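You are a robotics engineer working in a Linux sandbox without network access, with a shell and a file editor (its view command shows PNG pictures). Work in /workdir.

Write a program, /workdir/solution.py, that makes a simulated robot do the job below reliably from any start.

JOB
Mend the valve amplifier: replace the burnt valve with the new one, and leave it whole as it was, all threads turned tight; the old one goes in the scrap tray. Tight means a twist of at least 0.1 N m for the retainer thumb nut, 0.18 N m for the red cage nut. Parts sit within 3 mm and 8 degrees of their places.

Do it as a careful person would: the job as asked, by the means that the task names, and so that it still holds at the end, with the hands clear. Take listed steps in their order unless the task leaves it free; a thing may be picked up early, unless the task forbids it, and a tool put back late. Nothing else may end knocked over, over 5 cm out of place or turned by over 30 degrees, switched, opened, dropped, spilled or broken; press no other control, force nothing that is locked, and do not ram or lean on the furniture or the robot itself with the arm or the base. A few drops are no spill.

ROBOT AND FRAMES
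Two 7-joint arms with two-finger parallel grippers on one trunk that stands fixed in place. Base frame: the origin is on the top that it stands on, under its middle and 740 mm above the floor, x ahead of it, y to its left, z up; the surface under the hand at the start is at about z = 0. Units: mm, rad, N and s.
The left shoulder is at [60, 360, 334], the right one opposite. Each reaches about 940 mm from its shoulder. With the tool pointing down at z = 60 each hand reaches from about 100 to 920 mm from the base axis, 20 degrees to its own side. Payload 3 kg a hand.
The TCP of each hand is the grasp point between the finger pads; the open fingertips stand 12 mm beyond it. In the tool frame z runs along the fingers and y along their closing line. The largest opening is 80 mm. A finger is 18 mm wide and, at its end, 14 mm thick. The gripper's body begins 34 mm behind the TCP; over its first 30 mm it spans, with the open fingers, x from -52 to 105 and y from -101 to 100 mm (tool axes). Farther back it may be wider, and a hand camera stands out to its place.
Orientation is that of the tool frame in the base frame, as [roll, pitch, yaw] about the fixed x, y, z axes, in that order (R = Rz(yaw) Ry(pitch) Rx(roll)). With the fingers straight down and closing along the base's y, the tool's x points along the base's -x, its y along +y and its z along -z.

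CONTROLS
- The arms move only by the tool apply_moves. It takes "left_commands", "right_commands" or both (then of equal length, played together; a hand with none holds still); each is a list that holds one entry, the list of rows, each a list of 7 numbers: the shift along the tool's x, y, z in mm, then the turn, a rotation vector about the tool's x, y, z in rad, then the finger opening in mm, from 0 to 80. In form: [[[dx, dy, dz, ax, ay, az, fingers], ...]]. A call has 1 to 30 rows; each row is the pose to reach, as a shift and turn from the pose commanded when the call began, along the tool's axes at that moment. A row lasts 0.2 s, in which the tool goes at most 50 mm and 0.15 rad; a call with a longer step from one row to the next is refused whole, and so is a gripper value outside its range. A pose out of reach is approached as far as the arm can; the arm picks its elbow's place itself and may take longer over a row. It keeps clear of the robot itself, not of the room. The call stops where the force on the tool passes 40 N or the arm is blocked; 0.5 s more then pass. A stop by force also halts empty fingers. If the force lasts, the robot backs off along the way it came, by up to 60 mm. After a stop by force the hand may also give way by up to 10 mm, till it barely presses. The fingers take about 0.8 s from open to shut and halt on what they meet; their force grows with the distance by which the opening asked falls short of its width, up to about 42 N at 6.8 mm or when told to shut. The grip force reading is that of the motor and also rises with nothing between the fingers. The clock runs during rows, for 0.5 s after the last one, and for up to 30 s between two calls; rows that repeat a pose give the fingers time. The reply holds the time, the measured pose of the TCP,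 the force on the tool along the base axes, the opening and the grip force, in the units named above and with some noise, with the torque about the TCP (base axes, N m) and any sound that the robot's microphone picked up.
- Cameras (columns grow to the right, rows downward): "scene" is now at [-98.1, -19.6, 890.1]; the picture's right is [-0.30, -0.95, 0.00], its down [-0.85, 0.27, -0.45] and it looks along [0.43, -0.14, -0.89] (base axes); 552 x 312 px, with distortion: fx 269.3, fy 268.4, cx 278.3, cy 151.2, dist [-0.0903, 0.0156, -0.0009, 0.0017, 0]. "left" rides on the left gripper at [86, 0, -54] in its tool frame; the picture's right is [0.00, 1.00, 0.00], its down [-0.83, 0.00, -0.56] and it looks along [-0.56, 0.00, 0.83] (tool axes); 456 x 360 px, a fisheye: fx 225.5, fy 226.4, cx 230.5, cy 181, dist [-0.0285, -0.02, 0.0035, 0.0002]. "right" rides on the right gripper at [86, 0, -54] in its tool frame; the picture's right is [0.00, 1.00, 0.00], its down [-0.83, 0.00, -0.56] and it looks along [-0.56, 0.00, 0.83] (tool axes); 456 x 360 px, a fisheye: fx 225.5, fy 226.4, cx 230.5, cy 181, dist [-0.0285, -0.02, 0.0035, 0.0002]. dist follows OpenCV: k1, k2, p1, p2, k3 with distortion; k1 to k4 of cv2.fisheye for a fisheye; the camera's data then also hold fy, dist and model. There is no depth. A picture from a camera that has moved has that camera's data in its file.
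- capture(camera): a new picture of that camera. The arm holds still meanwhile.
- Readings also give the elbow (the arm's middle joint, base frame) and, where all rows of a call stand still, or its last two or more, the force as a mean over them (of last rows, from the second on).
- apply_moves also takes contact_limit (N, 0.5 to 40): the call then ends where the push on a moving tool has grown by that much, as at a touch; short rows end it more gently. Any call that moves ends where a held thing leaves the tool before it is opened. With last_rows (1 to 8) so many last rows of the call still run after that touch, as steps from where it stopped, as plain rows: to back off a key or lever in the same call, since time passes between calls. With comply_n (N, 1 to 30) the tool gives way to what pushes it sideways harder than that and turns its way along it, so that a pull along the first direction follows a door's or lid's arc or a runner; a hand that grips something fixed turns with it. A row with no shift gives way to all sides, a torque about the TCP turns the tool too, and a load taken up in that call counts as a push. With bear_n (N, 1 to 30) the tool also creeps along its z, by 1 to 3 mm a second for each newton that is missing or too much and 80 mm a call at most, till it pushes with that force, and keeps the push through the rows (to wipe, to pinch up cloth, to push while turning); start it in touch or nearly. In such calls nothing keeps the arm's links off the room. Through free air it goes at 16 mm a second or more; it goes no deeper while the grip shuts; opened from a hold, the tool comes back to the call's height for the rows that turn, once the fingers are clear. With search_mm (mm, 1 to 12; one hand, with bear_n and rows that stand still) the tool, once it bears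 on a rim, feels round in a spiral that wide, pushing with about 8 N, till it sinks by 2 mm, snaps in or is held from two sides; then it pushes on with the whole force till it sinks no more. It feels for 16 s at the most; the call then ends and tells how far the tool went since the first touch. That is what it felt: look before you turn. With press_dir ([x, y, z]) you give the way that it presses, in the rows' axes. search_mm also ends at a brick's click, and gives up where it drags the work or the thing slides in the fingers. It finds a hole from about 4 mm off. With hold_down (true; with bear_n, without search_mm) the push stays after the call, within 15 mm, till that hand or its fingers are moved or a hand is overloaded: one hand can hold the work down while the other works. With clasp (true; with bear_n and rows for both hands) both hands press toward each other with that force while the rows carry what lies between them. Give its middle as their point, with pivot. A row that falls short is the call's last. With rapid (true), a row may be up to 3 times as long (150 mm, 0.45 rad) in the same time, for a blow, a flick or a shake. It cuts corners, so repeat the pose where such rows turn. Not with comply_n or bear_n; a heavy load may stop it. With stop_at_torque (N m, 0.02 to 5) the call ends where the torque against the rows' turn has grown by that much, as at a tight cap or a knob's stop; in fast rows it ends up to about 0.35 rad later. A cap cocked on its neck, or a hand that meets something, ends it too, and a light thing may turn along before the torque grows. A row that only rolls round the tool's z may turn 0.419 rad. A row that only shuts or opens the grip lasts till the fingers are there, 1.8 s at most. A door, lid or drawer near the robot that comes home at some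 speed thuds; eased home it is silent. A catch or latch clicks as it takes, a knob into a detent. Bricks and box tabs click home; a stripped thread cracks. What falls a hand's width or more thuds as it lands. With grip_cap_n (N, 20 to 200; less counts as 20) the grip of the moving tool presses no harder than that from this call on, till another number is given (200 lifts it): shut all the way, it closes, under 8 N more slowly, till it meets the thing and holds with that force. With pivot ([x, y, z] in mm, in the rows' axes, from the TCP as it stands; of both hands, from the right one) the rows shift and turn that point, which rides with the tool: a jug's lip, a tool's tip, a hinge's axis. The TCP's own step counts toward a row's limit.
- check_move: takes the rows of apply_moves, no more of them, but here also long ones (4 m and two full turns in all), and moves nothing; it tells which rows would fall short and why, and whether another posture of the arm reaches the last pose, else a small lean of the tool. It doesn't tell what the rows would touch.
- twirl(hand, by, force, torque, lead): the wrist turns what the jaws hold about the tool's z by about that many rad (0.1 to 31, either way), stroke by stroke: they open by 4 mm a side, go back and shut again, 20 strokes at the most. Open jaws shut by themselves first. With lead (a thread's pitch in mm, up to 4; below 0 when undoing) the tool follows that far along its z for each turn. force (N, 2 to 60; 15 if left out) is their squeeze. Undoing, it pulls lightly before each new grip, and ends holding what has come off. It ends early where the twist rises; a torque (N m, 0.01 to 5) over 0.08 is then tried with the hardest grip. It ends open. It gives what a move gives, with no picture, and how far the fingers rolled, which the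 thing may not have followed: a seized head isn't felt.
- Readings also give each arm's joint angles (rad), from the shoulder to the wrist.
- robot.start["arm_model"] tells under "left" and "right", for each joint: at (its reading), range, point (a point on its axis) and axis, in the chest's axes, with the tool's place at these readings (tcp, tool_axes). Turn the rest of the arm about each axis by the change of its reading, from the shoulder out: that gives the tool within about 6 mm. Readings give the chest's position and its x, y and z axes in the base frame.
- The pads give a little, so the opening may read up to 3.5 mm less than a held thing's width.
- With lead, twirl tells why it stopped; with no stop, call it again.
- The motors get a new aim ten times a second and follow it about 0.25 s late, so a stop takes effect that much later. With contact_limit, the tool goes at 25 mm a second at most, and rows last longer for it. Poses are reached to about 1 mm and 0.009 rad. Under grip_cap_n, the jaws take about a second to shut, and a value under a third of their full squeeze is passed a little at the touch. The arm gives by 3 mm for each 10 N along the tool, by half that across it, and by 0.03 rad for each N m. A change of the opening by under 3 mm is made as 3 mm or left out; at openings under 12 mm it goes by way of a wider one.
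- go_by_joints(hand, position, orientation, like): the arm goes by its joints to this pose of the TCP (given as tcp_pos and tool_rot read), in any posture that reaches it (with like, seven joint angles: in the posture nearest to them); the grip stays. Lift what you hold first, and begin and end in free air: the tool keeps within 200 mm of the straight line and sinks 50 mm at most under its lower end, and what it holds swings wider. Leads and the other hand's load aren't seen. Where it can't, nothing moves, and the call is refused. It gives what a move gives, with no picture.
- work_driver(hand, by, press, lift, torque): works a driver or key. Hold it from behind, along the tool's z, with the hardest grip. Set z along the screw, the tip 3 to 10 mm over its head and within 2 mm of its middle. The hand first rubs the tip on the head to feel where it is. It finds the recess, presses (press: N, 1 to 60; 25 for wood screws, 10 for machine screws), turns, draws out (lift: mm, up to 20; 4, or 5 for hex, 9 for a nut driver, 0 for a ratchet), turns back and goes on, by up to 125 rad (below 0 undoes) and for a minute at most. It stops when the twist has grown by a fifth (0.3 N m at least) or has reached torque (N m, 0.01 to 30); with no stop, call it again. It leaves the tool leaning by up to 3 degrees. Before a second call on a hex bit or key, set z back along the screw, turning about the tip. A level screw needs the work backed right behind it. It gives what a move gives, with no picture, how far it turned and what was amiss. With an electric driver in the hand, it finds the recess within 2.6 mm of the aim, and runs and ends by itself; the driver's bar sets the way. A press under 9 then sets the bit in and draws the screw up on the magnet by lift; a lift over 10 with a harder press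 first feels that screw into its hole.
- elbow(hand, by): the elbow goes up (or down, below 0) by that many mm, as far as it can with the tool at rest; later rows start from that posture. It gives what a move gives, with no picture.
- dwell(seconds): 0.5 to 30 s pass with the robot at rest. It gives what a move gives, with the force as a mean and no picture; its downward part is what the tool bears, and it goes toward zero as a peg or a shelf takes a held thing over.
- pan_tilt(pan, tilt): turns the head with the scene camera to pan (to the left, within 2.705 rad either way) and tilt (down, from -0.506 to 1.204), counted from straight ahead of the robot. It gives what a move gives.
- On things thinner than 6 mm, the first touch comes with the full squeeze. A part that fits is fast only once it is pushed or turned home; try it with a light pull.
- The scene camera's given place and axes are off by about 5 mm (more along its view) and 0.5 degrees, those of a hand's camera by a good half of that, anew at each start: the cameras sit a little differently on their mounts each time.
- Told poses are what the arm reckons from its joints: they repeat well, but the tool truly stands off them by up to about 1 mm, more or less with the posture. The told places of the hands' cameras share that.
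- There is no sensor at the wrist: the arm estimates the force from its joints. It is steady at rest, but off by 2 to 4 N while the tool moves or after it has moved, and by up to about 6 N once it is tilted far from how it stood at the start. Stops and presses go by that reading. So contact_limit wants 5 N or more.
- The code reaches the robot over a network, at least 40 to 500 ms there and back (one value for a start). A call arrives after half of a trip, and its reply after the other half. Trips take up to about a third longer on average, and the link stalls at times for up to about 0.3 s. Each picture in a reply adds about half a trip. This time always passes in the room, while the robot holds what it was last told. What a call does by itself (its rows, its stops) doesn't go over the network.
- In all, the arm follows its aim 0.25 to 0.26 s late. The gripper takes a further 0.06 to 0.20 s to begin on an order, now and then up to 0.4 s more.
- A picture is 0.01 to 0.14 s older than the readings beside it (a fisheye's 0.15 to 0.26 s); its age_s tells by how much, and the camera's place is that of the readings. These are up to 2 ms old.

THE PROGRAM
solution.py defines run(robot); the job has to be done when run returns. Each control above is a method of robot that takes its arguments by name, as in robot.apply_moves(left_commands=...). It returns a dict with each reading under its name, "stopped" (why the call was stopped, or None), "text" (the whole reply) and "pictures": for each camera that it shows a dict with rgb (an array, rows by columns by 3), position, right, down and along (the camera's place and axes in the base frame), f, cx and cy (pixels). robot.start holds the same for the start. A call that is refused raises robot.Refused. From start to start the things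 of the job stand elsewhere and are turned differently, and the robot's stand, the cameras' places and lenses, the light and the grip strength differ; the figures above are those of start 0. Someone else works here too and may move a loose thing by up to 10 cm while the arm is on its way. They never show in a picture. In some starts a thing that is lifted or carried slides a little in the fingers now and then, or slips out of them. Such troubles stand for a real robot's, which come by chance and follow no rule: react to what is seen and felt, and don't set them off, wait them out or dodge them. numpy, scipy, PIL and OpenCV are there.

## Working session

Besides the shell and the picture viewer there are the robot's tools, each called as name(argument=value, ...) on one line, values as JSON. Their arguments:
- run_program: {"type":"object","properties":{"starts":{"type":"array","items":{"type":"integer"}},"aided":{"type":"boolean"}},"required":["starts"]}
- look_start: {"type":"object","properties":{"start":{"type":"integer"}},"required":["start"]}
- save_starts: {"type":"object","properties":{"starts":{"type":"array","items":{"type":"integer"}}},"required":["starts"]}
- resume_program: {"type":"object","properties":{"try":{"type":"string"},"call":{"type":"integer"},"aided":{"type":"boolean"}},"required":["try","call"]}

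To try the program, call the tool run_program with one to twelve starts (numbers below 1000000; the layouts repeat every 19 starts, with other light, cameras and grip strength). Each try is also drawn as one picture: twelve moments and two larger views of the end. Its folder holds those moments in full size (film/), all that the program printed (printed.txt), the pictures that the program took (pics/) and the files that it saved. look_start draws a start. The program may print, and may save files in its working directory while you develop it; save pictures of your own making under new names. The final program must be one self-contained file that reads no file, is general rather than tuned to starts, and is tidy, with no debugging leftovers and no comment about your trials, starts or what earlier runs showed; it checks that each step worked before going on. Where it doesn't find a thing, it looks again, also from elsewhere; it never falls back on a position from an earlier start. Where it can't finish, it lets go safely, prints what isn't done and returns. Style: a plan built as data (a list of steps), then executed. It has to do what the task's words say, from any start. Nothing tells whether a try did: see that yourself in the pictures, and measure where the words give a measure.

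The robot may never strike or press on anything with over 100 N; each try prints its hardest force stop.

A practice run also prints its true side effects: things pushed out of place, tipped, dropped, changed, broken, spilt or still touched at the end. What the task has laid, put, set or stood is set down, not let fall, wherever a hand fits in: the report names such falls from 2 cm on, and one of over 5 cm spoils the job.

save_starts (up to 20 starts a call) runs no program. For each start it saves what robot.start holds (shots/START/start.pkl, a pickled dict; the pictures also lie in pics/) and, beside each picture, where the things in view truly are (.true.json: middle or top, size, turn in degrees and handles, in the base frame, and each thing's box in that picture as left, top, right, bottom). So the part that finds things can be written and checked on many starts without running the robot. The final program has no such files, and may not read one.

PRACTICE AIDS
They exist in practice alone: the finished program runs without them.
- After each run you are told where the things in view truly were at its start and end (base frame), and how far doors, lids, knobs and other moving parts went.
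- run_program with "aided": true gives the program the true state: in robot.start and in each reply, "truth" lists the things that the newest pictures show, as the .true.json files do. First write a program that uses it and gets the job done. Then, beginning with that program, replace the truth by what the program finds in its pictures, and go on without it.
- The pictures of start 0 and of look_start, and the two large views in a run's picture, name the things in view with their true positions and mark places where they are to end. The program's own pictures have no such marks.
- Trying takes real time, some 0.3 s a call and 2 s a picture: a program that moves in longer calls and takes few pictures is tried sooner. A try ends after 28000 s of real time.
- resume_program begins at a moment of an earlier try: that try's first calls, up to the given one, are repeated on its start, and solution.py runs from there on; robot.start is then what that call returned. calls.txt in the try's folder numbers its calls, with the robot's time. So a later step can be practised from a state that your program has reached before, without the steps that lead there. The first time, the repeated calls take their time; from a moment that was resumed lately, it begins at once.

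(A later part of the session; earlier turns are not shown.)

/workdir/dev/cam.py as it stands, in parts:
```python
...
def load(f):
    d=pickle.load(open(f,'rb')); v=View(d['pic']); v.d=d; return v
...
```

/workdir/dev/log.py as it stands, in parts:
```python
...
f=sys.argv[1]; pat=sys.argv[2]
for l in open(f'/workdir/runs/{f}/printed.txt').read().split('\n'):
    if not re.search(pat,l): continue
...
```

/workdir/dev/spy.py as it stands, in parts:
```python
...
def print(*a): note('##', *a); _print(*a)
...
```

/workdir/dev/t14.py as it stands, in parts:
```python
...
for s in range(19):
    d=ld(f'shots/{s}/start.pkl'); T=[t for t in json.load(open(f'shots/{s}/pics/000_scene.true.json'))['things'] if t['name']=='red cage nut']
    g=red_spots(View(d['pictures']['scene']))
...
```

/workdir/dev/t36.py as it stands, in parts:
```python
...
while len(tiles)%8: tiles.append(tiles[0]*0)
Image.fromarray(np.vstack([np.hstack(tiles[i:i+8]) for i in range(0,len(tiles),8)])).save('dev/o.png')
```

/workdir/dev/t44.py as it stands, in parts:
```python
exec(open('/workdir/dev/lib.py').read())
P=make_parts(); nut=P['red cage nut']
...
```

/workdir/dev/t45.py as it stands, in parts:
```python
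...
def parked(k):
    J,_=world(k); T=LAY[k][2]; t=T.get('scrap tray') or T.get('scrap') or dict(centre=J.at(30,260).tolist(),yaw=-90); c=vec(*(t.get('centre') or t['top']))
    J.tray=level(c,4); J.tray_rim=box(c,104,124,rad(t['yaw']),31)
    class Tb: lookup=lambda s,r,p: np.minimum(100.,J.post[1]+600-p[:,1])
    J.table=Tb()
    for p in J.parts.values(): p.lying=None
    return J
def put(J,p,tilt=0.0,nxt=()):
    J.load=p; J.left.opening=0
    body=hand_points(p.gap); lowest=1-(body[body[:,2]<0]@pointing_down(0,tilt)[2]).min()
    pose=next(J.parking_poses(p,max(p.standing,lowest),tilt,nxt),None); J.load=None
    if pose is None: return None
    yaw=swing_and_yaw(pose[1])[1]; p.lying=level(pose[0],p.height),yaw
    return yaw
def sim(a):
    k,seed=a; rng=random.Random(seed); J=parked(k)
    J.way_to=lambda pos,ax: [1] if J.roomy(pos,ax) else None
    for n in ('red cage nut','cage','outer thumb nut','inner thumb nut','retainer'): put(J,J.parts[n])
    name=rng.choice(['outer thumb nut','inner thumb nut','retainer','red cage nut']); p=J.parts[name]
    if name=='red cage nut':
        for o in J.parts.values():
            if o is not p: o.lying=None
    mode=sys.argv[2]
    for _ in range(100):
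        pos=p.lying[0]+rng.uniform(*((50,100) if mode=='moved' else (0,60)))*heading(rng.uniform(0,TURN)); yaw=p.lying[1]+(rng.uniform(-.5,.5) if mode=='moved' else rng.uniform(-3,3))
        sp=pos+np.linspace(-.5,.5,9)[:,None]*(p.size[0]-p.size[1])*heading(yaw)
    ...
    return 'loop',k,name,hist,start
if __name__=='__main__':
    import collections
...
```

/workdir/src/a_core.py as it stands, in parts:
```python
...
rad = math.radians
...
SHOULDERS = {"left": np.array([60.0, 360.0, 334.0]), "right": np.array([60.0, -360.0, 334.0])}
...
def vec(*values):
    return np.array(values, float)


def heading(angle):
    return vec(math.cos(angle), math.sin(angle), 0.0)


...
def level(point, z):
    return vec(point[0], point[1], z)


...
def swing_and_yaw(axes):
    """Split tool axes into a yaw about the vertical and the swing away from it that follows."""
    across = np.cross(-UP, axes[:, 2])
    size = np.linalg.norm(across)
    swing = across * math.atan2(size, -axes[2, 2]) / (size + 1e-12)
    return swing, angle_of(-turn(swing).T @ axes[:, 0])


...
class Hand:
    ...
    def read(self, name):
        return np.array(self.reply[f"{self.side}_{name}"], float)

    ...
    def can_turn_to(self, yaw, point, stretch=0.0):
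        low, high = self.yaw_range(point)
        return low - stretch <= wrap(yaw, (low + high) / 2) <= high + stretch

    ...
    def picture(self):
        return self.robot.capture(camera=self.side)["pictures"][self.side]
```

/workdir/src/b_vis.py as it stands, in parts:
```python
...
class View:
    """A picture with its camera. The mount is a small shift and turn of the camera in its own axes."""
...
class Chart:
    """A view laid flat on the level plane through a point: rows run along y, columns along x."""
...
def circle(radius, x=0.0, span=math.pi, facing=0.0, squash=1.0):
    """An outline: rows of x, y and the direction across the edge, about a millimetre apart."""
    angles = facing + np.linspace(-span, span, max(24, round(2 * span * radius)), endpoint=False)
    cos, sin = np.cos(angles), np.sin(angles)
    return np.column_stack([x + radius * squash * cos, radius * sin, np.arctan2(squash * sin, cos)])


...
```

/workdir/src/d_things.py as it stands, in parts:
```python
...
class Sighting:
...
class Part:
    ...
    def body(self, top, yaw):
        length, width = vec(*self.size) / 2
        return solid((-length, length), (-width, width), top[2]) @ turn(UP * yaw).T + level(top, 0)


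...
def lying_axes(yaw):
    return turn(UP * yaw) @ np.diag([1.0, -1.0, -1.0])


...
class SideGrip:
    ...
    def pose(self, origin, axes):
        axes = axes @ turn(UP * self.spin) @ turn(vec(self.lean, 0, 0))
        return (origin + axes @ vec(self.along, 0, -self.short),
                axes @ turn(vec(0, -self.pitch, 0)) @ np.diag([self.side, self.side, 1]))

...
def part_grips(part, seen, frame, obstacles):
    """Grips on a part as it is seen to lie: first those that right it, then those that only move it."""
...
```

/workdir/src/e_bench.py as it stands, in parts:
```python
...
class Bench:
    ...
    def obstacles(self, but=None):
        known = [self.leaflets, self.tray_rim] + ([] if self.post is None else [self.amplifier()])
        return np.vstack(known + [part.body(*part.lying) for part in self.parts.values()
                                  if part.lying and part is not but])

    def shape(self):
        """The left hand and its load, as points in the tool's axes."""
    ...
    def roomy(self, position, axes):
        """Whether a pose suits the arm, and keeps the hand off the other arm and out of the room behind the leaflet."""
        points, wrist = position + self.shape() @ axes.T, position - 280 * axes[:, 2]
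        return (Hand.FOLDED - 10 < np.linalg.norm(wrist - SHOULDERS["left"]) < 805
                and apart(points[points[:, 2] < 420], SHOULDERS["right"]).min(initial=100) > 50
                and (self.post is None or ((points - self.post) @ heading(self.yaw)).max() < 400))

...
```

```bash
cd /workdir && cat > dev/t46.py <<'EOF'
src=open('dev/t45.py').read(); exec(src[:src.index("if __name__")])
import matplotlib; matplotlib.use('Agg')
EOF
python3 -c "import matplotlib" ; cat > dev/t46.py <<'EOF'
src=open('dev/t45.py').read(); exec(src[:src.index("if __name__")])
cases=[(1,'outer thumb nut',173,468,-65),(3,'retainer',317,452,-73),(4,'inner thumb nut',162,459,99),(5,'retainer',356,407,-75),(7,'outer thumb nut',106,299,-80),(9,'retainer',331,448,-62),(11,'outer thumb nut',159,476,-112),(13,'retainer',176,302,-77),(13,'retainer',263,322,-85),(13,'inner thumb nut',107,499,76),(14,'retainer',308,419,-63),(18,'retainer',325,419,117)]
tiles=[]
for k,name,x,y,a in cases:
    J=parked(k); J.way_to=lambda pos,ax: [1] if J.roomy(pos,ax) else None
    for n in ('red cage nut','cage','outer thumb nut','inner thumb nut','retainer'): put(J,J.parts[n])
    p=J.parts[name]; pos=J.post+vec(x,y,0); p.lying=level(pos,p.height),rad(a); p.astray=True
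    seen=Sighting(1,level(pos,p.aspects[0].height),rad(a),p.aspects[0])
    frame=level(pos,seen.aspect.middle),lying_axes(seen.yaw)
    obs=J.obstacles(but=p); gs=part_grips(p,seen,frame,obs)
    why=[]
    for g in gs:
        P,A=g.pose(*frame); w=np.linalg.norm(P-280*A[:,2]-SHOULDERS['left']); pts=P+J.shape()@A.T
        why.append((J.left.can_turn_to(swing_and_yaw(A)[1],P,rad(20)),round(w),round(((pts-J.post)@heading(0)).max())))
    print(k,name,np.round(pos),len(gs),why[:6])
    im=np.full((420,420,3),255,np.uint8)
    for q in obs[np.argsort(obs[:,2])]:
        u,v=int(420-(q[1]-J.post[1]-100)*0.75),int(420-(q[0]-J.post[0]+60)*0.75); c=int(200-q[2]*0.75); cv2.circle(im,(u,v),1,(c,c,c),-1)
    for q in p.body(*p.lying):
        u,v=int(420-(q[1]-J.post[1]-100)*0.75),int(420-(q[0]-J.post[0]+60)*0.75); cv2.circle(im,(u,v),1,(0,0,255),-1)
    cv2.putText(im,f'{k} {name}',(5,15),0,0.5,(0,0,0)); cv2.rectangle(im,(0,0),(419,419),(0,0,0)); tiles.append(im)
cv2.imwrite('dev/o.png',np.vstack([np.hstack(tiles[i:i+4]) for i in (0,4,8)]))
EOF
python3 dev/t46.py
```

```text
1 outer thumb nut [427. 580.   0.] 0 []
3 retainer [621. 364.   0.] 11 [(True, 562, 420), (True, 582, 425), (True, 570, 421), (False, 593, 446), (True, 609, 445), (False, 629, 479)]
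4 inner thumb nut [466. 421.   0.] 0 []
5 retainer [610. 419.   0.] 24 [(True, 555, 460), (True, 555, 459), (True, 555, 456), (True, 567, 462), (True, 549, 458), (True, 555, 459)]
7 outer thumb nut [360. 261.   0.] 0 []
9 retainer [635. 460.   0.] 14 [(True, 585, 431), (True, 585, 435), (False, 585, 430), (True, 606, 458), (True, 594, 437), (False, 616, 474)]
11 outer thumb nut [413. 438.   0.] 0 []
13 retainer [430. 414.   0.] 0 []
13 retainer [517. 434.   0.] 0 []
13 inner thumb nut [361. 611.   0.] 0 []
14 retainer [562. 381.   0.] 21 [(False, 504, 408), (True, 504, 412), (False, 504, 406), (False, 531, 434), (False, 483, 405), (True, 520, 414)]
18 retainer [579. 381.   0.] 22 [(False, 521, 425), (True, 521, 429), (False, 521, 423), (False, 500, 422), (False, 548, 451), (True, 512, 427)]Traceback (most recent call last):
  File "<string>", line 1, in <module>
    import matplotlib
ModuleNotFoundError: No module named 'matplotlib'
```

View /workdir/dev/o.png

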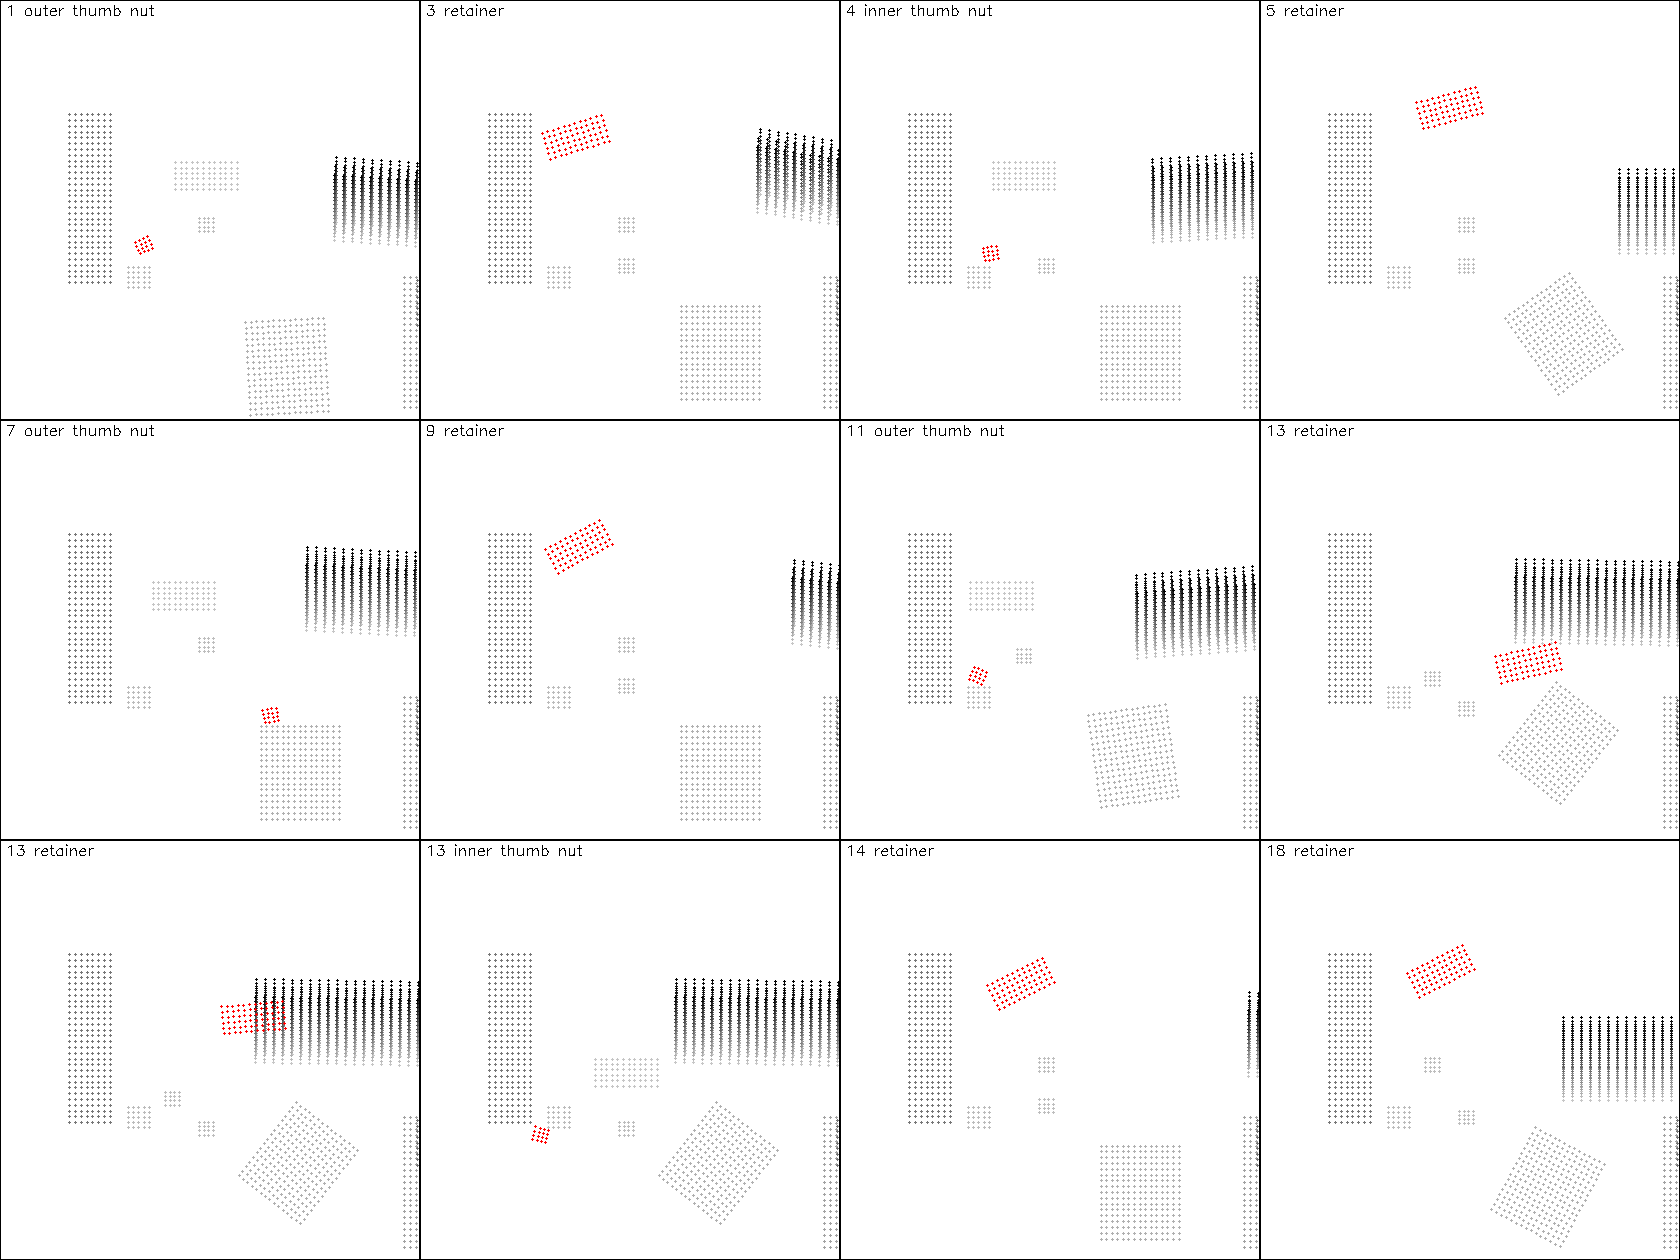

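```bash
cd /workdir && ls shots | head -30; python3 - <<'EOF'
import pickle, numpy as np
L=pickle.load(open('dev/layouts.pkl','rb'))
for k in sorted(L):
    N,_,T=L[k]
    print(k,np.round(N[:2]),{n:np.round(np.array((t.get('centre') or t.get('top')))[:2]-N[:2]).astype(int).tolist() for n,t in T.items() if np.array((t.get('centre') or t.get('top')))[0]-N[0]>150 or np.array((t.get('centre') or t.get('top')))[1]-N[1]>330})
EOF
python3 - <<'EOF'
import cv2,glob,numpy as np
ims=[]
for s in (0,2,3,5,9,14,17,18,13):
    f=glob.glob(f'/workdir/shots/{s}/pics/*scene.png')
    if f: ims.append(cv2.resize(cv2.imread(f[0]),(552,312)))
cv2.imwrite('/workdir/dev/o.png',np.vstack([np.hstack(ims[i:i+3]) for i in (0,3,6)]))
EOF
```

```text
0
1
10
11
12
13
14
15
16
17
18
2
3
4
5
6
7
8
9
0 [304. -88.] {'leaflet': [295, -66]}
1 [254. 112.] {'leaflet': [263, 1]}
2 [304.  12.] {'leaflet': [314, 107]}
3 [304. -88.] {'leaflet': [282, -9]}
4 [304. -38.] {'leaflet': [286, 41]}
5 [254.  12.] {'leaflet': [261, -25]}
6 [304. -38.] {'leaflet': [276, -70]}
7 [254. -38.] {'new valve': [160, -196], 'leaflet': [307, 40]}
8 [304.  62.] {'leaflet': [309, -44]}
9 [304.  12.] {'leaflet': [275, -53]}
10 [304.  12.] {'leaflet': [277, -43]}
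11 [254. -38.] {'leaflet': [295, 65]}
12 [304.  12.] {'leaflet': [286, -58]}
13 [254. 112.] {'leaflet': [298, 111]}
14 [254. -38.] {'leaflet': [280, -93]}
15 [304.  12.] {'leaflet': [276, -61]}
16 [254.  62.] {'leaflet': [269, -91], 'scrap tray': [152, 251]}
17 [304. -88.] {'leaflet': [271, 57]}
18 [254. -38.] {'leaflet': [251, 50]}
```

View /workdir/dev/o.png

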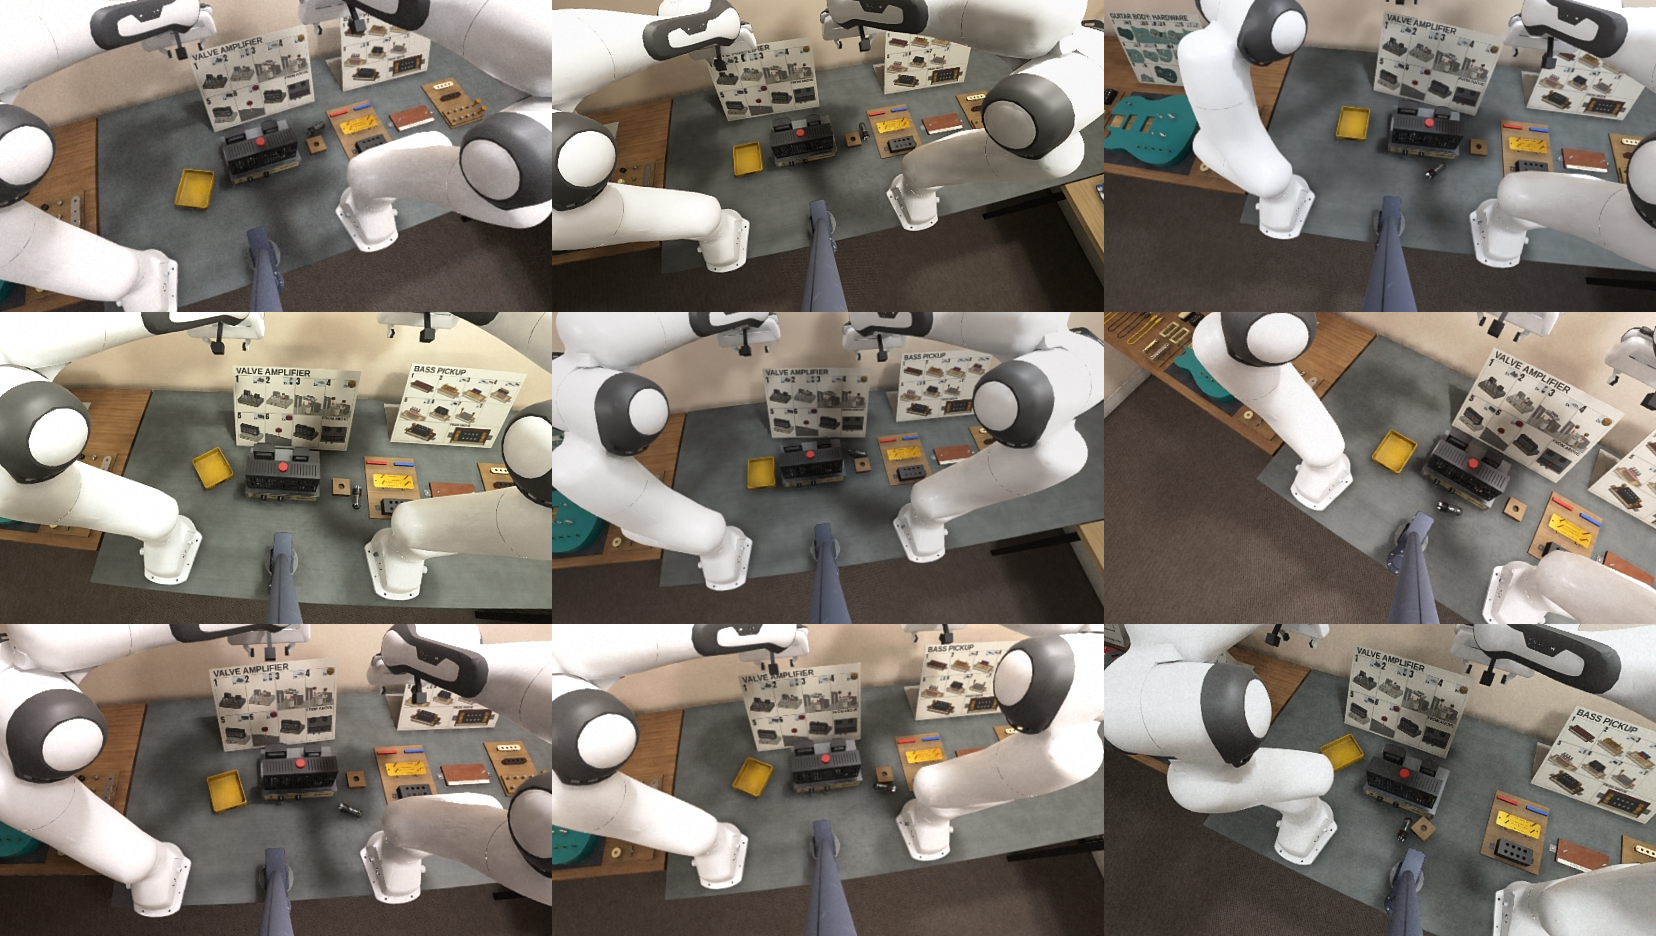

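```bash
cd /workdir && cat dev/lib.py; cat > dev/t47.py <<'EOF'
exec(open('dev/lib.py').read())
LAY=pickle.load(open('dev/layouts.pkl','rb'))
ims=[]
for s in (0,2,3,5,9,14,17,18):
    st=pickle.load(open(f'shots/{s}/start.pkl','rb')); v=View(st['pictures']['scene']); N=level(LAY[s][0],0)
    c=Chart(v,N+vec(150,300,0),420,2.0); im=np.ascontiguousarray(c.rgb.transpose(1,0,2)[::-1,::-1,::-1].astype(np.uint8))
    for x in (300,400,450,500):
        r=int(210-(x-150)/2); cv2.line(im,(0,r),(60,r),(0,0,255),1); cv2.line(im,(150,r),(170,r),(0,0,255),1); cv2.putText(im,str(x),(62,r+4),0,0.4,(0,0,255))
    for y in (500,600,700):
        r=int(210-(y-300)/2); cv2.line(im,(r,300),(r,420),(255,0,0),1)
    ims.append(im)
cv2.imwrite('dev/o.png',np.vstack([np.hstack(ims[i:i+4]) for i in (0,4)]))
EOF
python3 dev/t47.py
```

```text
import glob,pickle,sys,time,json
for _f in sorted(glob.glob('/workdir/src/[a-f]_*.py')): exec(compile(open(_f).read(),_f,'exec'))
def ld(f): return pickle.load(open(f,'rb'))
def tr(d,name): return [t for t in d['truth'] or [] if t['name']==name]
```

View /workdir/dev/o.png

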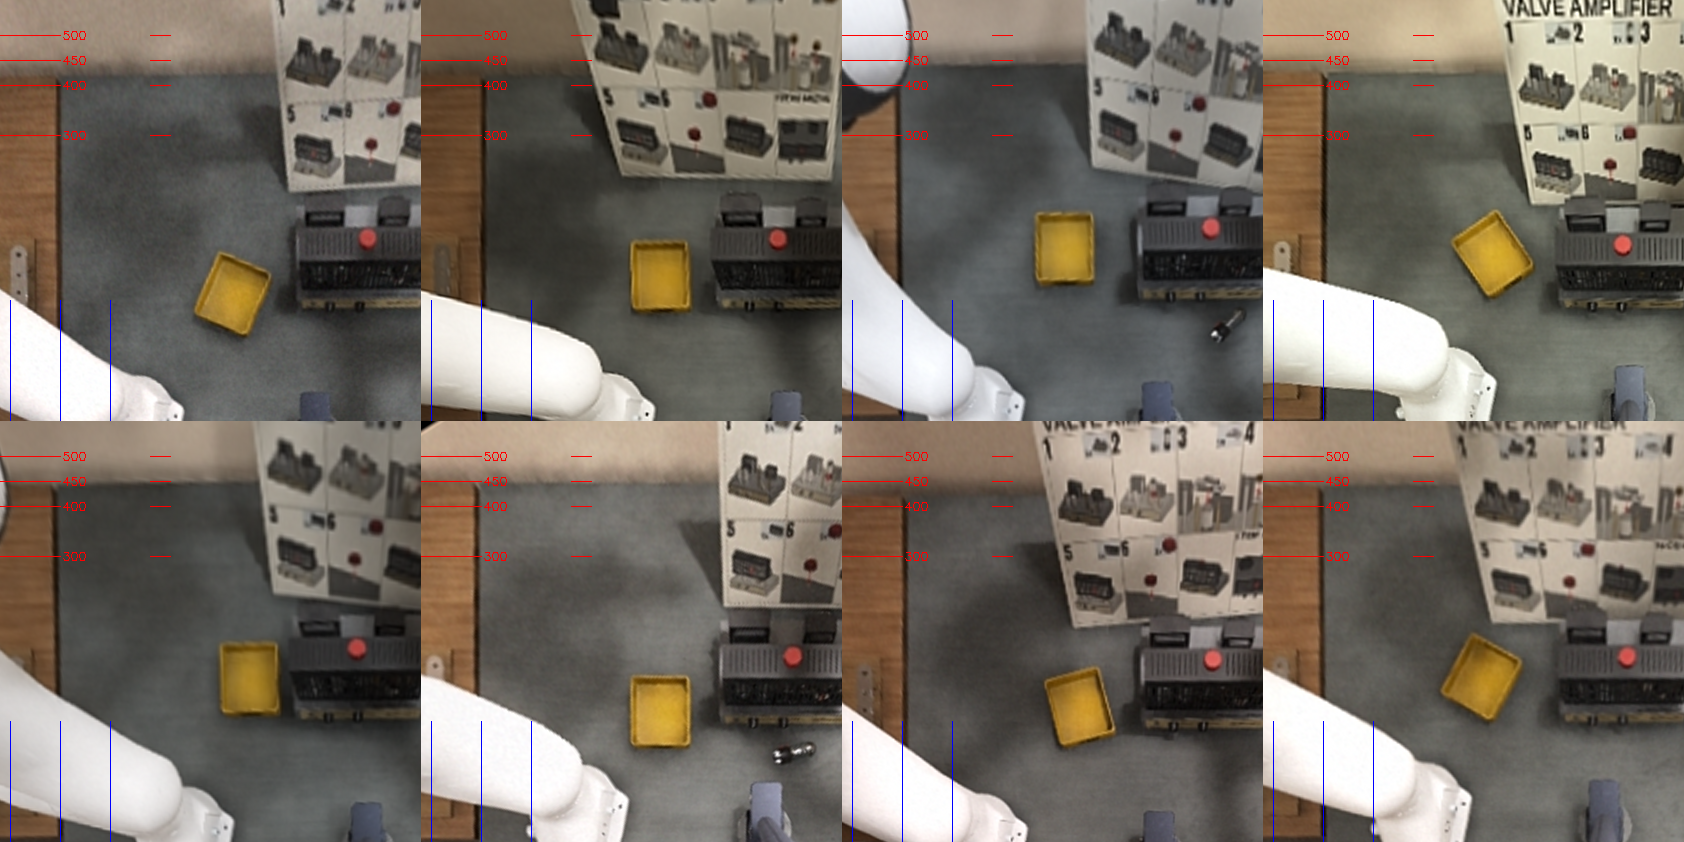

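```bash
cd /workdir && cat dev/mv.py; cat dev/mis.sh; ls runs; bash dev/mis.sh 2>/dev/null | head -80
```

```text
"""mv.py runs... : when do the bystanders (leaflet, block, amplifier) move"""
import sys,glob,pickle,numpy as np
for run in sorted(sum([glob.glob('runs/'+a+'*') for a in sys.argv[1:]],[])):
    last={}; out=[]; prev=0
    for f in sorted(glob.glob(run+'/c*.pkl')):
        d=pickle.load(open(f,'rb')); n=int(f[-8:-4])
        for t in d['truth'] or []:
            if 'centre' in t and 'yaw' in t and t['name'] in('leaflet','valve holding block','valve amplifier','scrap tray','cover board'):
                k=t['name']+('2' if t['name']=='leaflet' and t['centre'][1]<-400 else ''); c=np.array(t['centre'])
                if k in last and (np.linalg.norm(c-last[k][0])>2.5): out.append(f"{k} {np.round(c-last[k][0]).astype(int).tolist()} {last[k][1]}-{n}"); last[k]=c,n
                elif k in last: last[k]=last[k][0],n
                else: last[k]=c,n
    print(run[5:],'; '.join(out))
#!/bin/bash
# mis.sh run nth before : lines before the nth mishap
awk -v k=${2:-1} -v b=${3:-3} '!/^      TRUE/{l[++n]=$0} /^## Mishap/{c++; if(c==k){for(i=n-b;i<=n;i++) print l[i]; exit}}' /workdir/runs/$1/log.txt | sed -e 's/\.move\b/.mv/; s/overlook/ov/; s/fit_new_valve/fnv/; s/scrap_burnt_valve/sbv/; s/locate_valve/lv/; s/STOP stopped in /STOP /; s/(left hand): //; s/; the commanded pose.*//; s/(the readings.*//; s/{.contact_limit.: \([0-9]*\)}/CL\1/; s/{.grip_cap_n.: \([0-9]*\)}/cap\1/; s/{.stop_at_torque.: 0.75}//; s/, / /g; s/ tilt 0 / /' | cut -c1-${4:-200}
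002_start1
003_start0
004_start0
005_start0
006_start0
006_start2
007_start0
008_start0
009_start0
010_start0
010_start1
010_start2
010_start3
010_start4
010_start5
010_start6
010_start7
010_start8
010_start9
011_start0
011_start1
011_start2
011_start3
011_start4
011_start5
012_start0
013_start0
014_start0
014_start1
014_start12
014_start3
014_start9
015_start12
015_start2
016_start12
016_start4
017_start20
017_start21
017_start23
017_start25
017_start26
017_start27
017_start28
017_start29
017_start30
017_start31
017_start34
017_start37
018_start20
018_start21
018_start22
018_start23
018_start24
018_start25
018_start26
018_start27
018_start30
018_start32
018_start34
018_start37
019_start20
019_start21
019_start23
019_start24
019_start26
019_start32
020_start21
020_start23
020_start25
020_start27
020_start28
020_start30
020_start32
020_start37
021_start37
022_start23
022_start26
022_start27
022_start28
022_start31
022_start32
022_start34
022_start37
023_start27
024_start23
024_start26
024_start28
024_start34
024_start37
025_start37
026_start37
027_start42
027_start49
027_start51
028_start26
029_start26
030_start26
```

```bash
cd /workdir && grep -H "Mishap" runs/0{17,18,19,20,22,24,27}*/printed.txt | sed 's/runs\///; s/\/printed.txt//' | cut -c1-150 | head -120; cat dev/spy.py
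```

```text
017_start20:Mishap: the left arm falls short.
017_start20:Mishap: the left arm falls short.
017_start20:Mishap: the left arm falls short.
017_start20:Mishap: the left arm falls short.
017_start21:Mishap: the amplifier is not found.
017_start21:Mishap: the scrap tray is not found.
017_start21:Mishap: the scrap tray is not found.
017_start21:Mishap: the scrap tray is not found.
017_start21:Mishap: the scrap tray is not found.
017_start23:Mishap: stopped in row 23 (left hand): the force on the tool passed its limit at 45 N (the readings are from after the stop); the commande
017_start23:Mishap while freeing the hands: stopped in row 7 (left hand): the force on the tool passed its limit at 40 N (the readings are from after 
017_start23:Mishap while freeing the hands: stopped in row 8 (left hand): the force on the tool passed its limit at 44 N (the readings are from after 
017_start23:Mishap: the left hand lost what it held.
017_start23:Mishap: stopped in row 1 (left hand): the held thing left the tool; the commanded pose is now the measured one.
017_start23:Mishap: stopped in row 1 (left hand): the held thing left the tool; the commanded pose is now the measured one.
017_start25:Mishap: the left hand lost what it held.
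017_start25:Mishap: stopped in row 24 (left hand): the force on the tool passed its limit at 40 N (the readings are from after the stop); the commande
017_start25:Mishap while freeing the hands: stopped in row 7 (left hand): the force on the tool passed its limit at 40 N (the readings are from after 
017_start25:Mishap while freeing the hands: stopped in row 7 (left hand): the force on the tool passed its limit at 40 N (the readings are from after 
017_start25:Mishap: the left hand lost what it held.
017_start25:Mishap: the retainer is not between the fingers.
017_start25:Mishap: the retainer is not between the fingers.
017_start26:Mishap: stopped in row 23 (left hand): the force on the tool passed its limit at 40 N (the readings are from after the stop); the commande
017_start26:Mishap while freeing the hands: stopped in row 7 (left hand): the force on the tool passed its limit at 40 N (the readings are from after 
017_start26:Mishap while freeing the hands: stopped in row 7 (left hand): the force on the tool passed its limit at 40 N (the readings are from after 
017_start26:Mishap: the left hand lost what it held.
017_start26:Mishap: stopped in row 1 (left hand): the held thing left the tool; the commanded pose is now the measured one.
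017_start26:Mishap: the retainer is not between the fingers.
017_start27:Mishap: the left arm falls short.
017_start27:Mishap while freeing the hands: the left arm falls short.
017_start27:Mishap while freeing the hands: the left arm falls short.
017_start27:Mishap: the left arm falls short.
017_start27:Mishap while freeing the hands: the left arm falls short.
017_start27:Mishap while freeing the hands: the left arm falls short.
017_start27:Mishap: the left arm falls short.
017_start27:Mishap while freeing the hands: the left arm falls short.
017_start27:Mishap while freeing the hands: the left arm falls short.
017_start27:Mishap: the left arm falls short.
017_start27:Mishap while freeing the hands: the left arm falls short.
017_start27:Mishap while freeing the hands: the left arm falls short.
017_start27:Mishap: the left arm falls short.
017_start27:Mishap while freeing the hands: the left arm falls short.
017_start27:Mishap while freeing the hands: the left arm falls short.
017_start27:Mishap: the left arm falls short.
017_start27:Mishap while freeing the hands: the left arm falls short.
017_start27:Mishap while freeing the hands: the left arm falls short.
017_start27:Mishap: the left arm falls short.
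017_start27:Mishap while freeing the hands: the left arm falls short.
017_start27:Mishap while freeing the hands: the left arm falls short.
017_start27:Mishap: the left arm falls short.
017_start27:Mishap while freeing the hands: the left arm falls short.
017_start27:Mishap while freeing the hands: the left arm falls short.
017_start29:Mishap: stopped in row 17 (left hand): the force on the tool passed its limit at 40 N (the readings are from after the stop); the commande
017_start30:Mishap: stopped in row 25 (left hand): the force on the tool passed its limit at 40 N (the readings are from after the stop); the commande
017_start30:Mishap while freeing the hands: stopped in row 11 (left hand): the force on the tool passed its limit at 40 N (the readings are from after
017_start30:Mishap while freeing the hands: stopped in row 11 (left hand): the force on the tool passed its limit at 40 N (the readings are from after
017_start30:Mishap: the left hand lost what it held.
017_start30:Mishap: the retainer is not between the fingers.
017_start30:Mishap: the retainer is not between the fingers.
017_start31:Mishap: stopped in row 1 (left hand): the force on the tool passed its limit at 40 N (the readings are from after the stop); the commanded
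017_start34:Mishap: the left arm falls short.
017_start34:Mishap while freeing the hands: the left arm falls short.
017_start34:Mishap while freeing the hands: the left arm falls short.
017_start34:Mishap: the new valve is not found.
017_start34:Mishap while freeing the hands: the left arm falls short.
017_start34:Mishap while freeing the hands: the left arm falls short.
017_start34:Mishap: the new valve is not found.
017_start34:Mishap while freeing the hands: the left arm falls short.
017_start34:Mishap while freeing the hands: the left arm falls short.
017_start34:Mishap: the new valve is not found.
017_start34:Mishap while freeing the hands: the left arm falls short.
017_start34:Mishap while freeing the hands: the left arm falls short.
017_start37:Mishap: the left arm falls short.
017_start37:Mishap: stopped in row 24 (left hand): the force on the tool passed its limit at 40 N (the readings are from after the stop); the commande
017_start37:Mishap while freeing the hands: stopped in row 9 (left hand): the force on the tool passed its limit at 40 N (the readings are from after 
017_start37:Mishap while freeing the hands: stopped in row 9 (left hand): the force on the tool passed its limit at 40 N (the readings are from after 
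017_start37:Mishap: the left hand lost what it held.
017_start37:Mishap: the retainer is not between the fingers.
017_start37:Mishap: the retainer is not between the fingers.
018_start21:Mishap: there is no free place for the retainer.
018_start21:Mishap while freeing the hands: there is no free place for the retainer.
018_start21:Mishap while freeing the hands: there is no free place for the retainer.
018_start21:Mishap: the left hand lost what it held.
018_start21:Mishap: stopped in row 1 (left hand): the force on the tool passed its limit at 40 N (the readings are from after the stop); the commanded
018_start21:Mishap: the retainer is not between the fingers.
018_start22:Mishap: the left arm falls short.
018_start22:Mishap: there is no room for the fingers at the new valve.
018_start22:Mishap: there is no room for the fingers at the new valve.
018_start22:Mishap: there is no room for the fingers at the new valve.
018_start23:Mishap: there is no free place for the retainer.
018_start23:Mishap while freeing the hands: there is no free place for the retainer.
018_start23:Mishap while freeing the hands: there is no free place for the retainer.
018_start23:Mishap: the left hand lost what it held.
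018_start23:Mishap: there is no free place for the retainer.
018_start23:Mishap while freeing the hands: there is no free place for the retainer.
018_start23:Mishap while freeing the hands: there is no free place for the retainer.
018_start23:Mishap: the left hand lost what it held.
018_start24:Mishap: the left arm falls short.
018_start25:Mishap: the left hand lost what it held.
018_start25:Mishap: there is no free place for the cage.
018_start25:Mishap while freeing the hands: there is no free place for the cage.
018_start25:Mishap while freeing the hands: there is no free place for the cage.
018_start25:Mishap: the left hand lost what it held.
018_start25:Mishap: there is no free place for the cage.
018_start25:Mishap while freeing the hands: there is no free place for the cage.
018_start25:Mishap while freeing the hands: there is no free place for the cage.
018_start26:Mishap: the left arm falls short.
018_start26:Mishap while freeing the hands: the left arm falls short.
018_start26:Mishap while freeing the hands: the left arm falls short.
018_start26:Mishap: the left arm falls short.
018_start27:Mishap: the left hand lost what it held.
018_start27:Mishap: stopped in row 11 (left hand): the arm was blocked (arm near the robot's body); the commanded pose is now the measured one.
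018_start27:Mishap while freeing the hands: stopped in row 4 (left hand): the arm was blocked (arm near the robot's body); the commanded pose is now t
018_start27:Mishap while freeing the hands: stopped in row 1 (left hand): the arm was blocked (arm near the robot's body); the commanded pose is now t
018_start27:Mishap: the left arm falls short.
018_start27:Mishap: there is no room for the fingers at the new valve.
018_start27:Mishap: there is no room for the fingers at the new valve.
018_start27:Mishap: there is no room for the fingers at the new valve.
018_start30:Mishap: there is no free place for the retainer.
018_start30:Mishap while freeing the hands: there is no free place for the retainer.


# ---- development only
_SEEN = set()
import re as _re, os as _os, pickle as _pickle, time as _time, sys as _sys, traceback as _tb
_run, _print, _JOB, _TRUTH = run, print, [None], {}
_LOG = open('log.txt', 'w', buffering=1)
def note(*a): _print(*a, file=_LOG)
def print(*a): note('##', *a); _print(*a)
def _where():
    f, names = _sys._getframe(2), []
    while f:
        n = f.f_code.co_name
        if f.f_code.co_filename == _run.__code__.co_filename and n not in ("_keep_state", "play", 'follow', 'run', 'attempt', 'view', 'picture', 'call', '<genexpr>', '<lambda>', 'go'): names.append(n)
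        f = f.f_back
    return '.'.join(names[::-1])
def _tell(things):
    return [(t['name'].replace('retainer thumb ', '').replace('valve ', ''), [round(c, 1) for c in t['centre']], round(t['yaw']), t['tilt']) for t in things or [] if 'yaw' in t and 'centre' in t and t['name'] in ('valve cage', 'new valve', 'burnt valve', 'red cage nut', 'retainer thumb nut', 'valve retainer', 'valve holding block', 'valve amplifier', 'leaflet')]
class Spy:
    def __init__(s, robot): s.r, s.start, s.Refused, s.n, s.t = robot, robot.start, robot.Refused, 0, 0
    def __getattr__(s, name):
        def call(**kw):
            w = _where(); s.n += 1
            try: r = getattr(s.r, name)(**kw)
            except s.Refused as e: note(s.n, w, name, 'REFUSED', e); raise
            if name == 'capture':
                pic = r['pictures'][kw['camera']]; J = _JOB[0]
                for t in r.get('truth') or []: _TRUTH[t['name']] = t
                _pickle.dump({'pic': pic, 'truth': r.get('truth'), 'mount': J.mount, 'where': w, 'post': J.post, 'yaw': J.yaw, 'tcp': J.left.pos, 'axes': J.left.axes}, open('c%04d.pkl' % s.n, 'wb'))
                note(s.n, w, 'PIC', kw['camera'], np.round(pic['position']).tolist()); note('      TRUE', _tell(r.get('truth')))
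            elif name == 'check_move':
                if 'short' in r['text']: note(s.n, w, 'CHECK', r['text'][:160])
            else:
                h = 'right' if 'right_commands' in kw or kw.get('hand') == 'right' else 'left'
                ax = Rotation.from_euler('xyz', r[h + '_tool_rot']).as_matrix(); sw, yw = swing_and_yaw(ax)
                opt = {k: v for k, v in kw.items() if 'commands' not in k and k not in ('position', 'orientation', 'like', 'hand')}
                note(s.n, 't%.0f' % r['t'], w, h[0].upper(), r[h + '_tcp_pos'], 'yaw %.0f tilt %.0f' % (math.degrees(yw), math.degrees(np.linalg.norm(sw))), 'F', r[h + '_force'], 'Tz', r[h + '_wrist_torque'][2], 'w', r[h + '_grip_width'], r[h + '_grasp_force'], opt or '', ('STOP ' + r['stopped'][:110]) if r['stopped'] else '', ('HEARD ' + str(r['heard'])) if r.get('heard') else '')
                extra = [l for l in r['text'].splitlines() if l.strip() and not _re.match(r'^(t|left_[a-z_ ]+|right_[a-z_ ]+|chest [a-z]+|head pan, tilt): ', l)]
                key = _re.sub(r'[-0-9.]+', '#', ' '.join(extra))[:120]
                if key not in _SEEN: _SEEN.add(key); note('      TEXT', ' | '.join(extra)[:400])
            return r
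        return call
def _watch(owner, name, show):
    inner = getattr(owner, name) if owner else globals()[name]
    def outer(*a, **k):
        out = inner(*a, **k); note('   >', name, show(out, *a)); return out
    setattr(owner, name, outer) if owner else globals().__setitem__(name, outer)
_r = lambda v: None if v is None else np.round(v, 1).tolist()
_watch(None, 'calibrate', lambda o, *a: (_r(o[0][:3]), _r(np.degrees(o[0][3:]) * 10), _r(o[1])))
_watch(None, 'find_loose', lambda o, t, v, ar, reach, *a: (t.name, reach, round(o.score, 2), _r(o.position), round(math.degrees(o.yaw)), 'aspect', [a is o.aspect for a in t.aspects].index(True), 'ground', _r(o.ground)))
_watch(Cover, 'sightings', lambda o, s, *a: (s.name, [(_r(p), _r(math.degrees(y))) for p, y in o]))
_watch(Nut, 'sightings', lambda o, s, *a: (s.name, [_r(p) for p, _ in o]))
_watch(None, 'find_tray', lambda o, *a: o and _r(o[0]))
_watch(None, 'find_mark', lambda o, *a: None if o is None else round(math.degrees(o)))
_watch(Hand, 'twirl', lambda o, *a: o)
_watch(Job, 'approach', lambda _, s, f, o: (o.along, o.side, round(math.degrees(o.pitch)), round(math.degrees(o.lean)), round(o.short, 1), round(math.degrees(o.spin))))
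_watch(Job, 'square_up', lambda o, s: (_r(s.post), _r(math.degrees(s.yaw))))
_watch(Nut, 'shows_collar', lambda o, *a: o)
_watch(Job, 'skew_in_socket', lambda o, *a: round(math.degrees(o), 1))
_attempt = Job.attempt
def _keep_state(self, step, *names):
    ok = _attempt(self, step, *names)
    state = {k: v for k, v in self.__dict__.items() if k in ('mount', 'post', 'yaw', 'tray', 'tray_rim', 'leaflets', 'room')}
    state['table'] = self.table and self.table.__dict__
    state['things'] = {t.name: {k: v for k, v in t.__dict__.items() if k in ('lying', 'astray', 'undone', 'fitted')} for t in (*self.parts.values(), self.burnt, self.new)}
    _pickle.dump(state, open('s%04d.pkl' % self.robot.n, 'wb')); note('STEP', self.robot.n, step.__name__, *names, ok)
    return ok
Job.attempt = _keep_state
def restore(self, path):
    state = _pickle.load(open(path, 'rb')); things, table = state.pop('things'), state.pop('table')
    self.__dict__.update(state); self.table = Chart.__new__(Chart); self.table.__dict__.update(table)
    for t in (*self.parts.values(), self.burnt, self.new): t.__dict__.update(things[t.name])
    for h in (self.left, self.right): h.opening = min(80.0, float(h.read('grip_width')))
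def run(robot):
    init = Job.__init__
    def keep(self, r): init(self, r); _JOB[0] = self
    Job.__init__ = keep
    if 'prepare' in globals(): prepare()
    t0 = _time.time()
    try: _run(Spy(robot))
    except Exception: note(_tb.format_exc()); _print('CRASH', _tb.format_exc()[-300:])
    note('real', round(_time.time() - t0))
```

```bash
cd /workdir && cat > dev/t48.py <<'EOF'
import sys,glob,pickle,numpy as np
for run in sorted(glob.glob('runs/0[12]*')):
    last={}; out=[]
    for f in sorted(glob.glob(run+'/c*.pkl')):
        d=pickle.load(open(f,'rb')); n=int(f[-8:-4]); now={}
        for t in d.get('truth') or []:
            c=t.get('centre') or t.get('top')
            if c is None or t['name']=='leaflet': continue
            now.setdefault(t['name'],[]).append((np.array(c),t.get('yaw')))
        for k,v in now.items():
            if k in last and len(v)==1 and len(last[k][0])==1:
                (c,y),(c0,y0)=v[0],last[k][0][0]
                if c[2]<60 and abs(c[2]-c0[2])<1 and 25<np.linalg.norm(c-c0)<130:
                    near=sorted((round(np.linalg.norm(o[0][:2]-c[:2])),kk,np.round(o[0][:2]-c[:2]).astype(int).tolist()) for kk,vv in {**{a:b[0] for a,b in last.items()},**now}.items() if kk!=k for o in vv)[:3]
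                    out.append(f"   {k} {np.round(c0).astype(int).tolist()} by {np.round(c-c0).astype(int).tolist()} yaw {y0}->{y} calls {last[k][1]}-{n} near {near}")
            last[k]=v,n
    if out: print(run[5:]); print('\n'.join(out))
EOF
python3 dev/t48.py | cut -c1-260
```

```text
Traceback (most recent call last):
  File "/workdir/dev/t48.py", line 5, in <module>
    d=pickle.load(open(f,'rb')); n=int(f[-8:-4]); now={}
                                   ~~~^^^^^^^^^^
ValueError: invalid literal for int() with base 10: 'bove'
```

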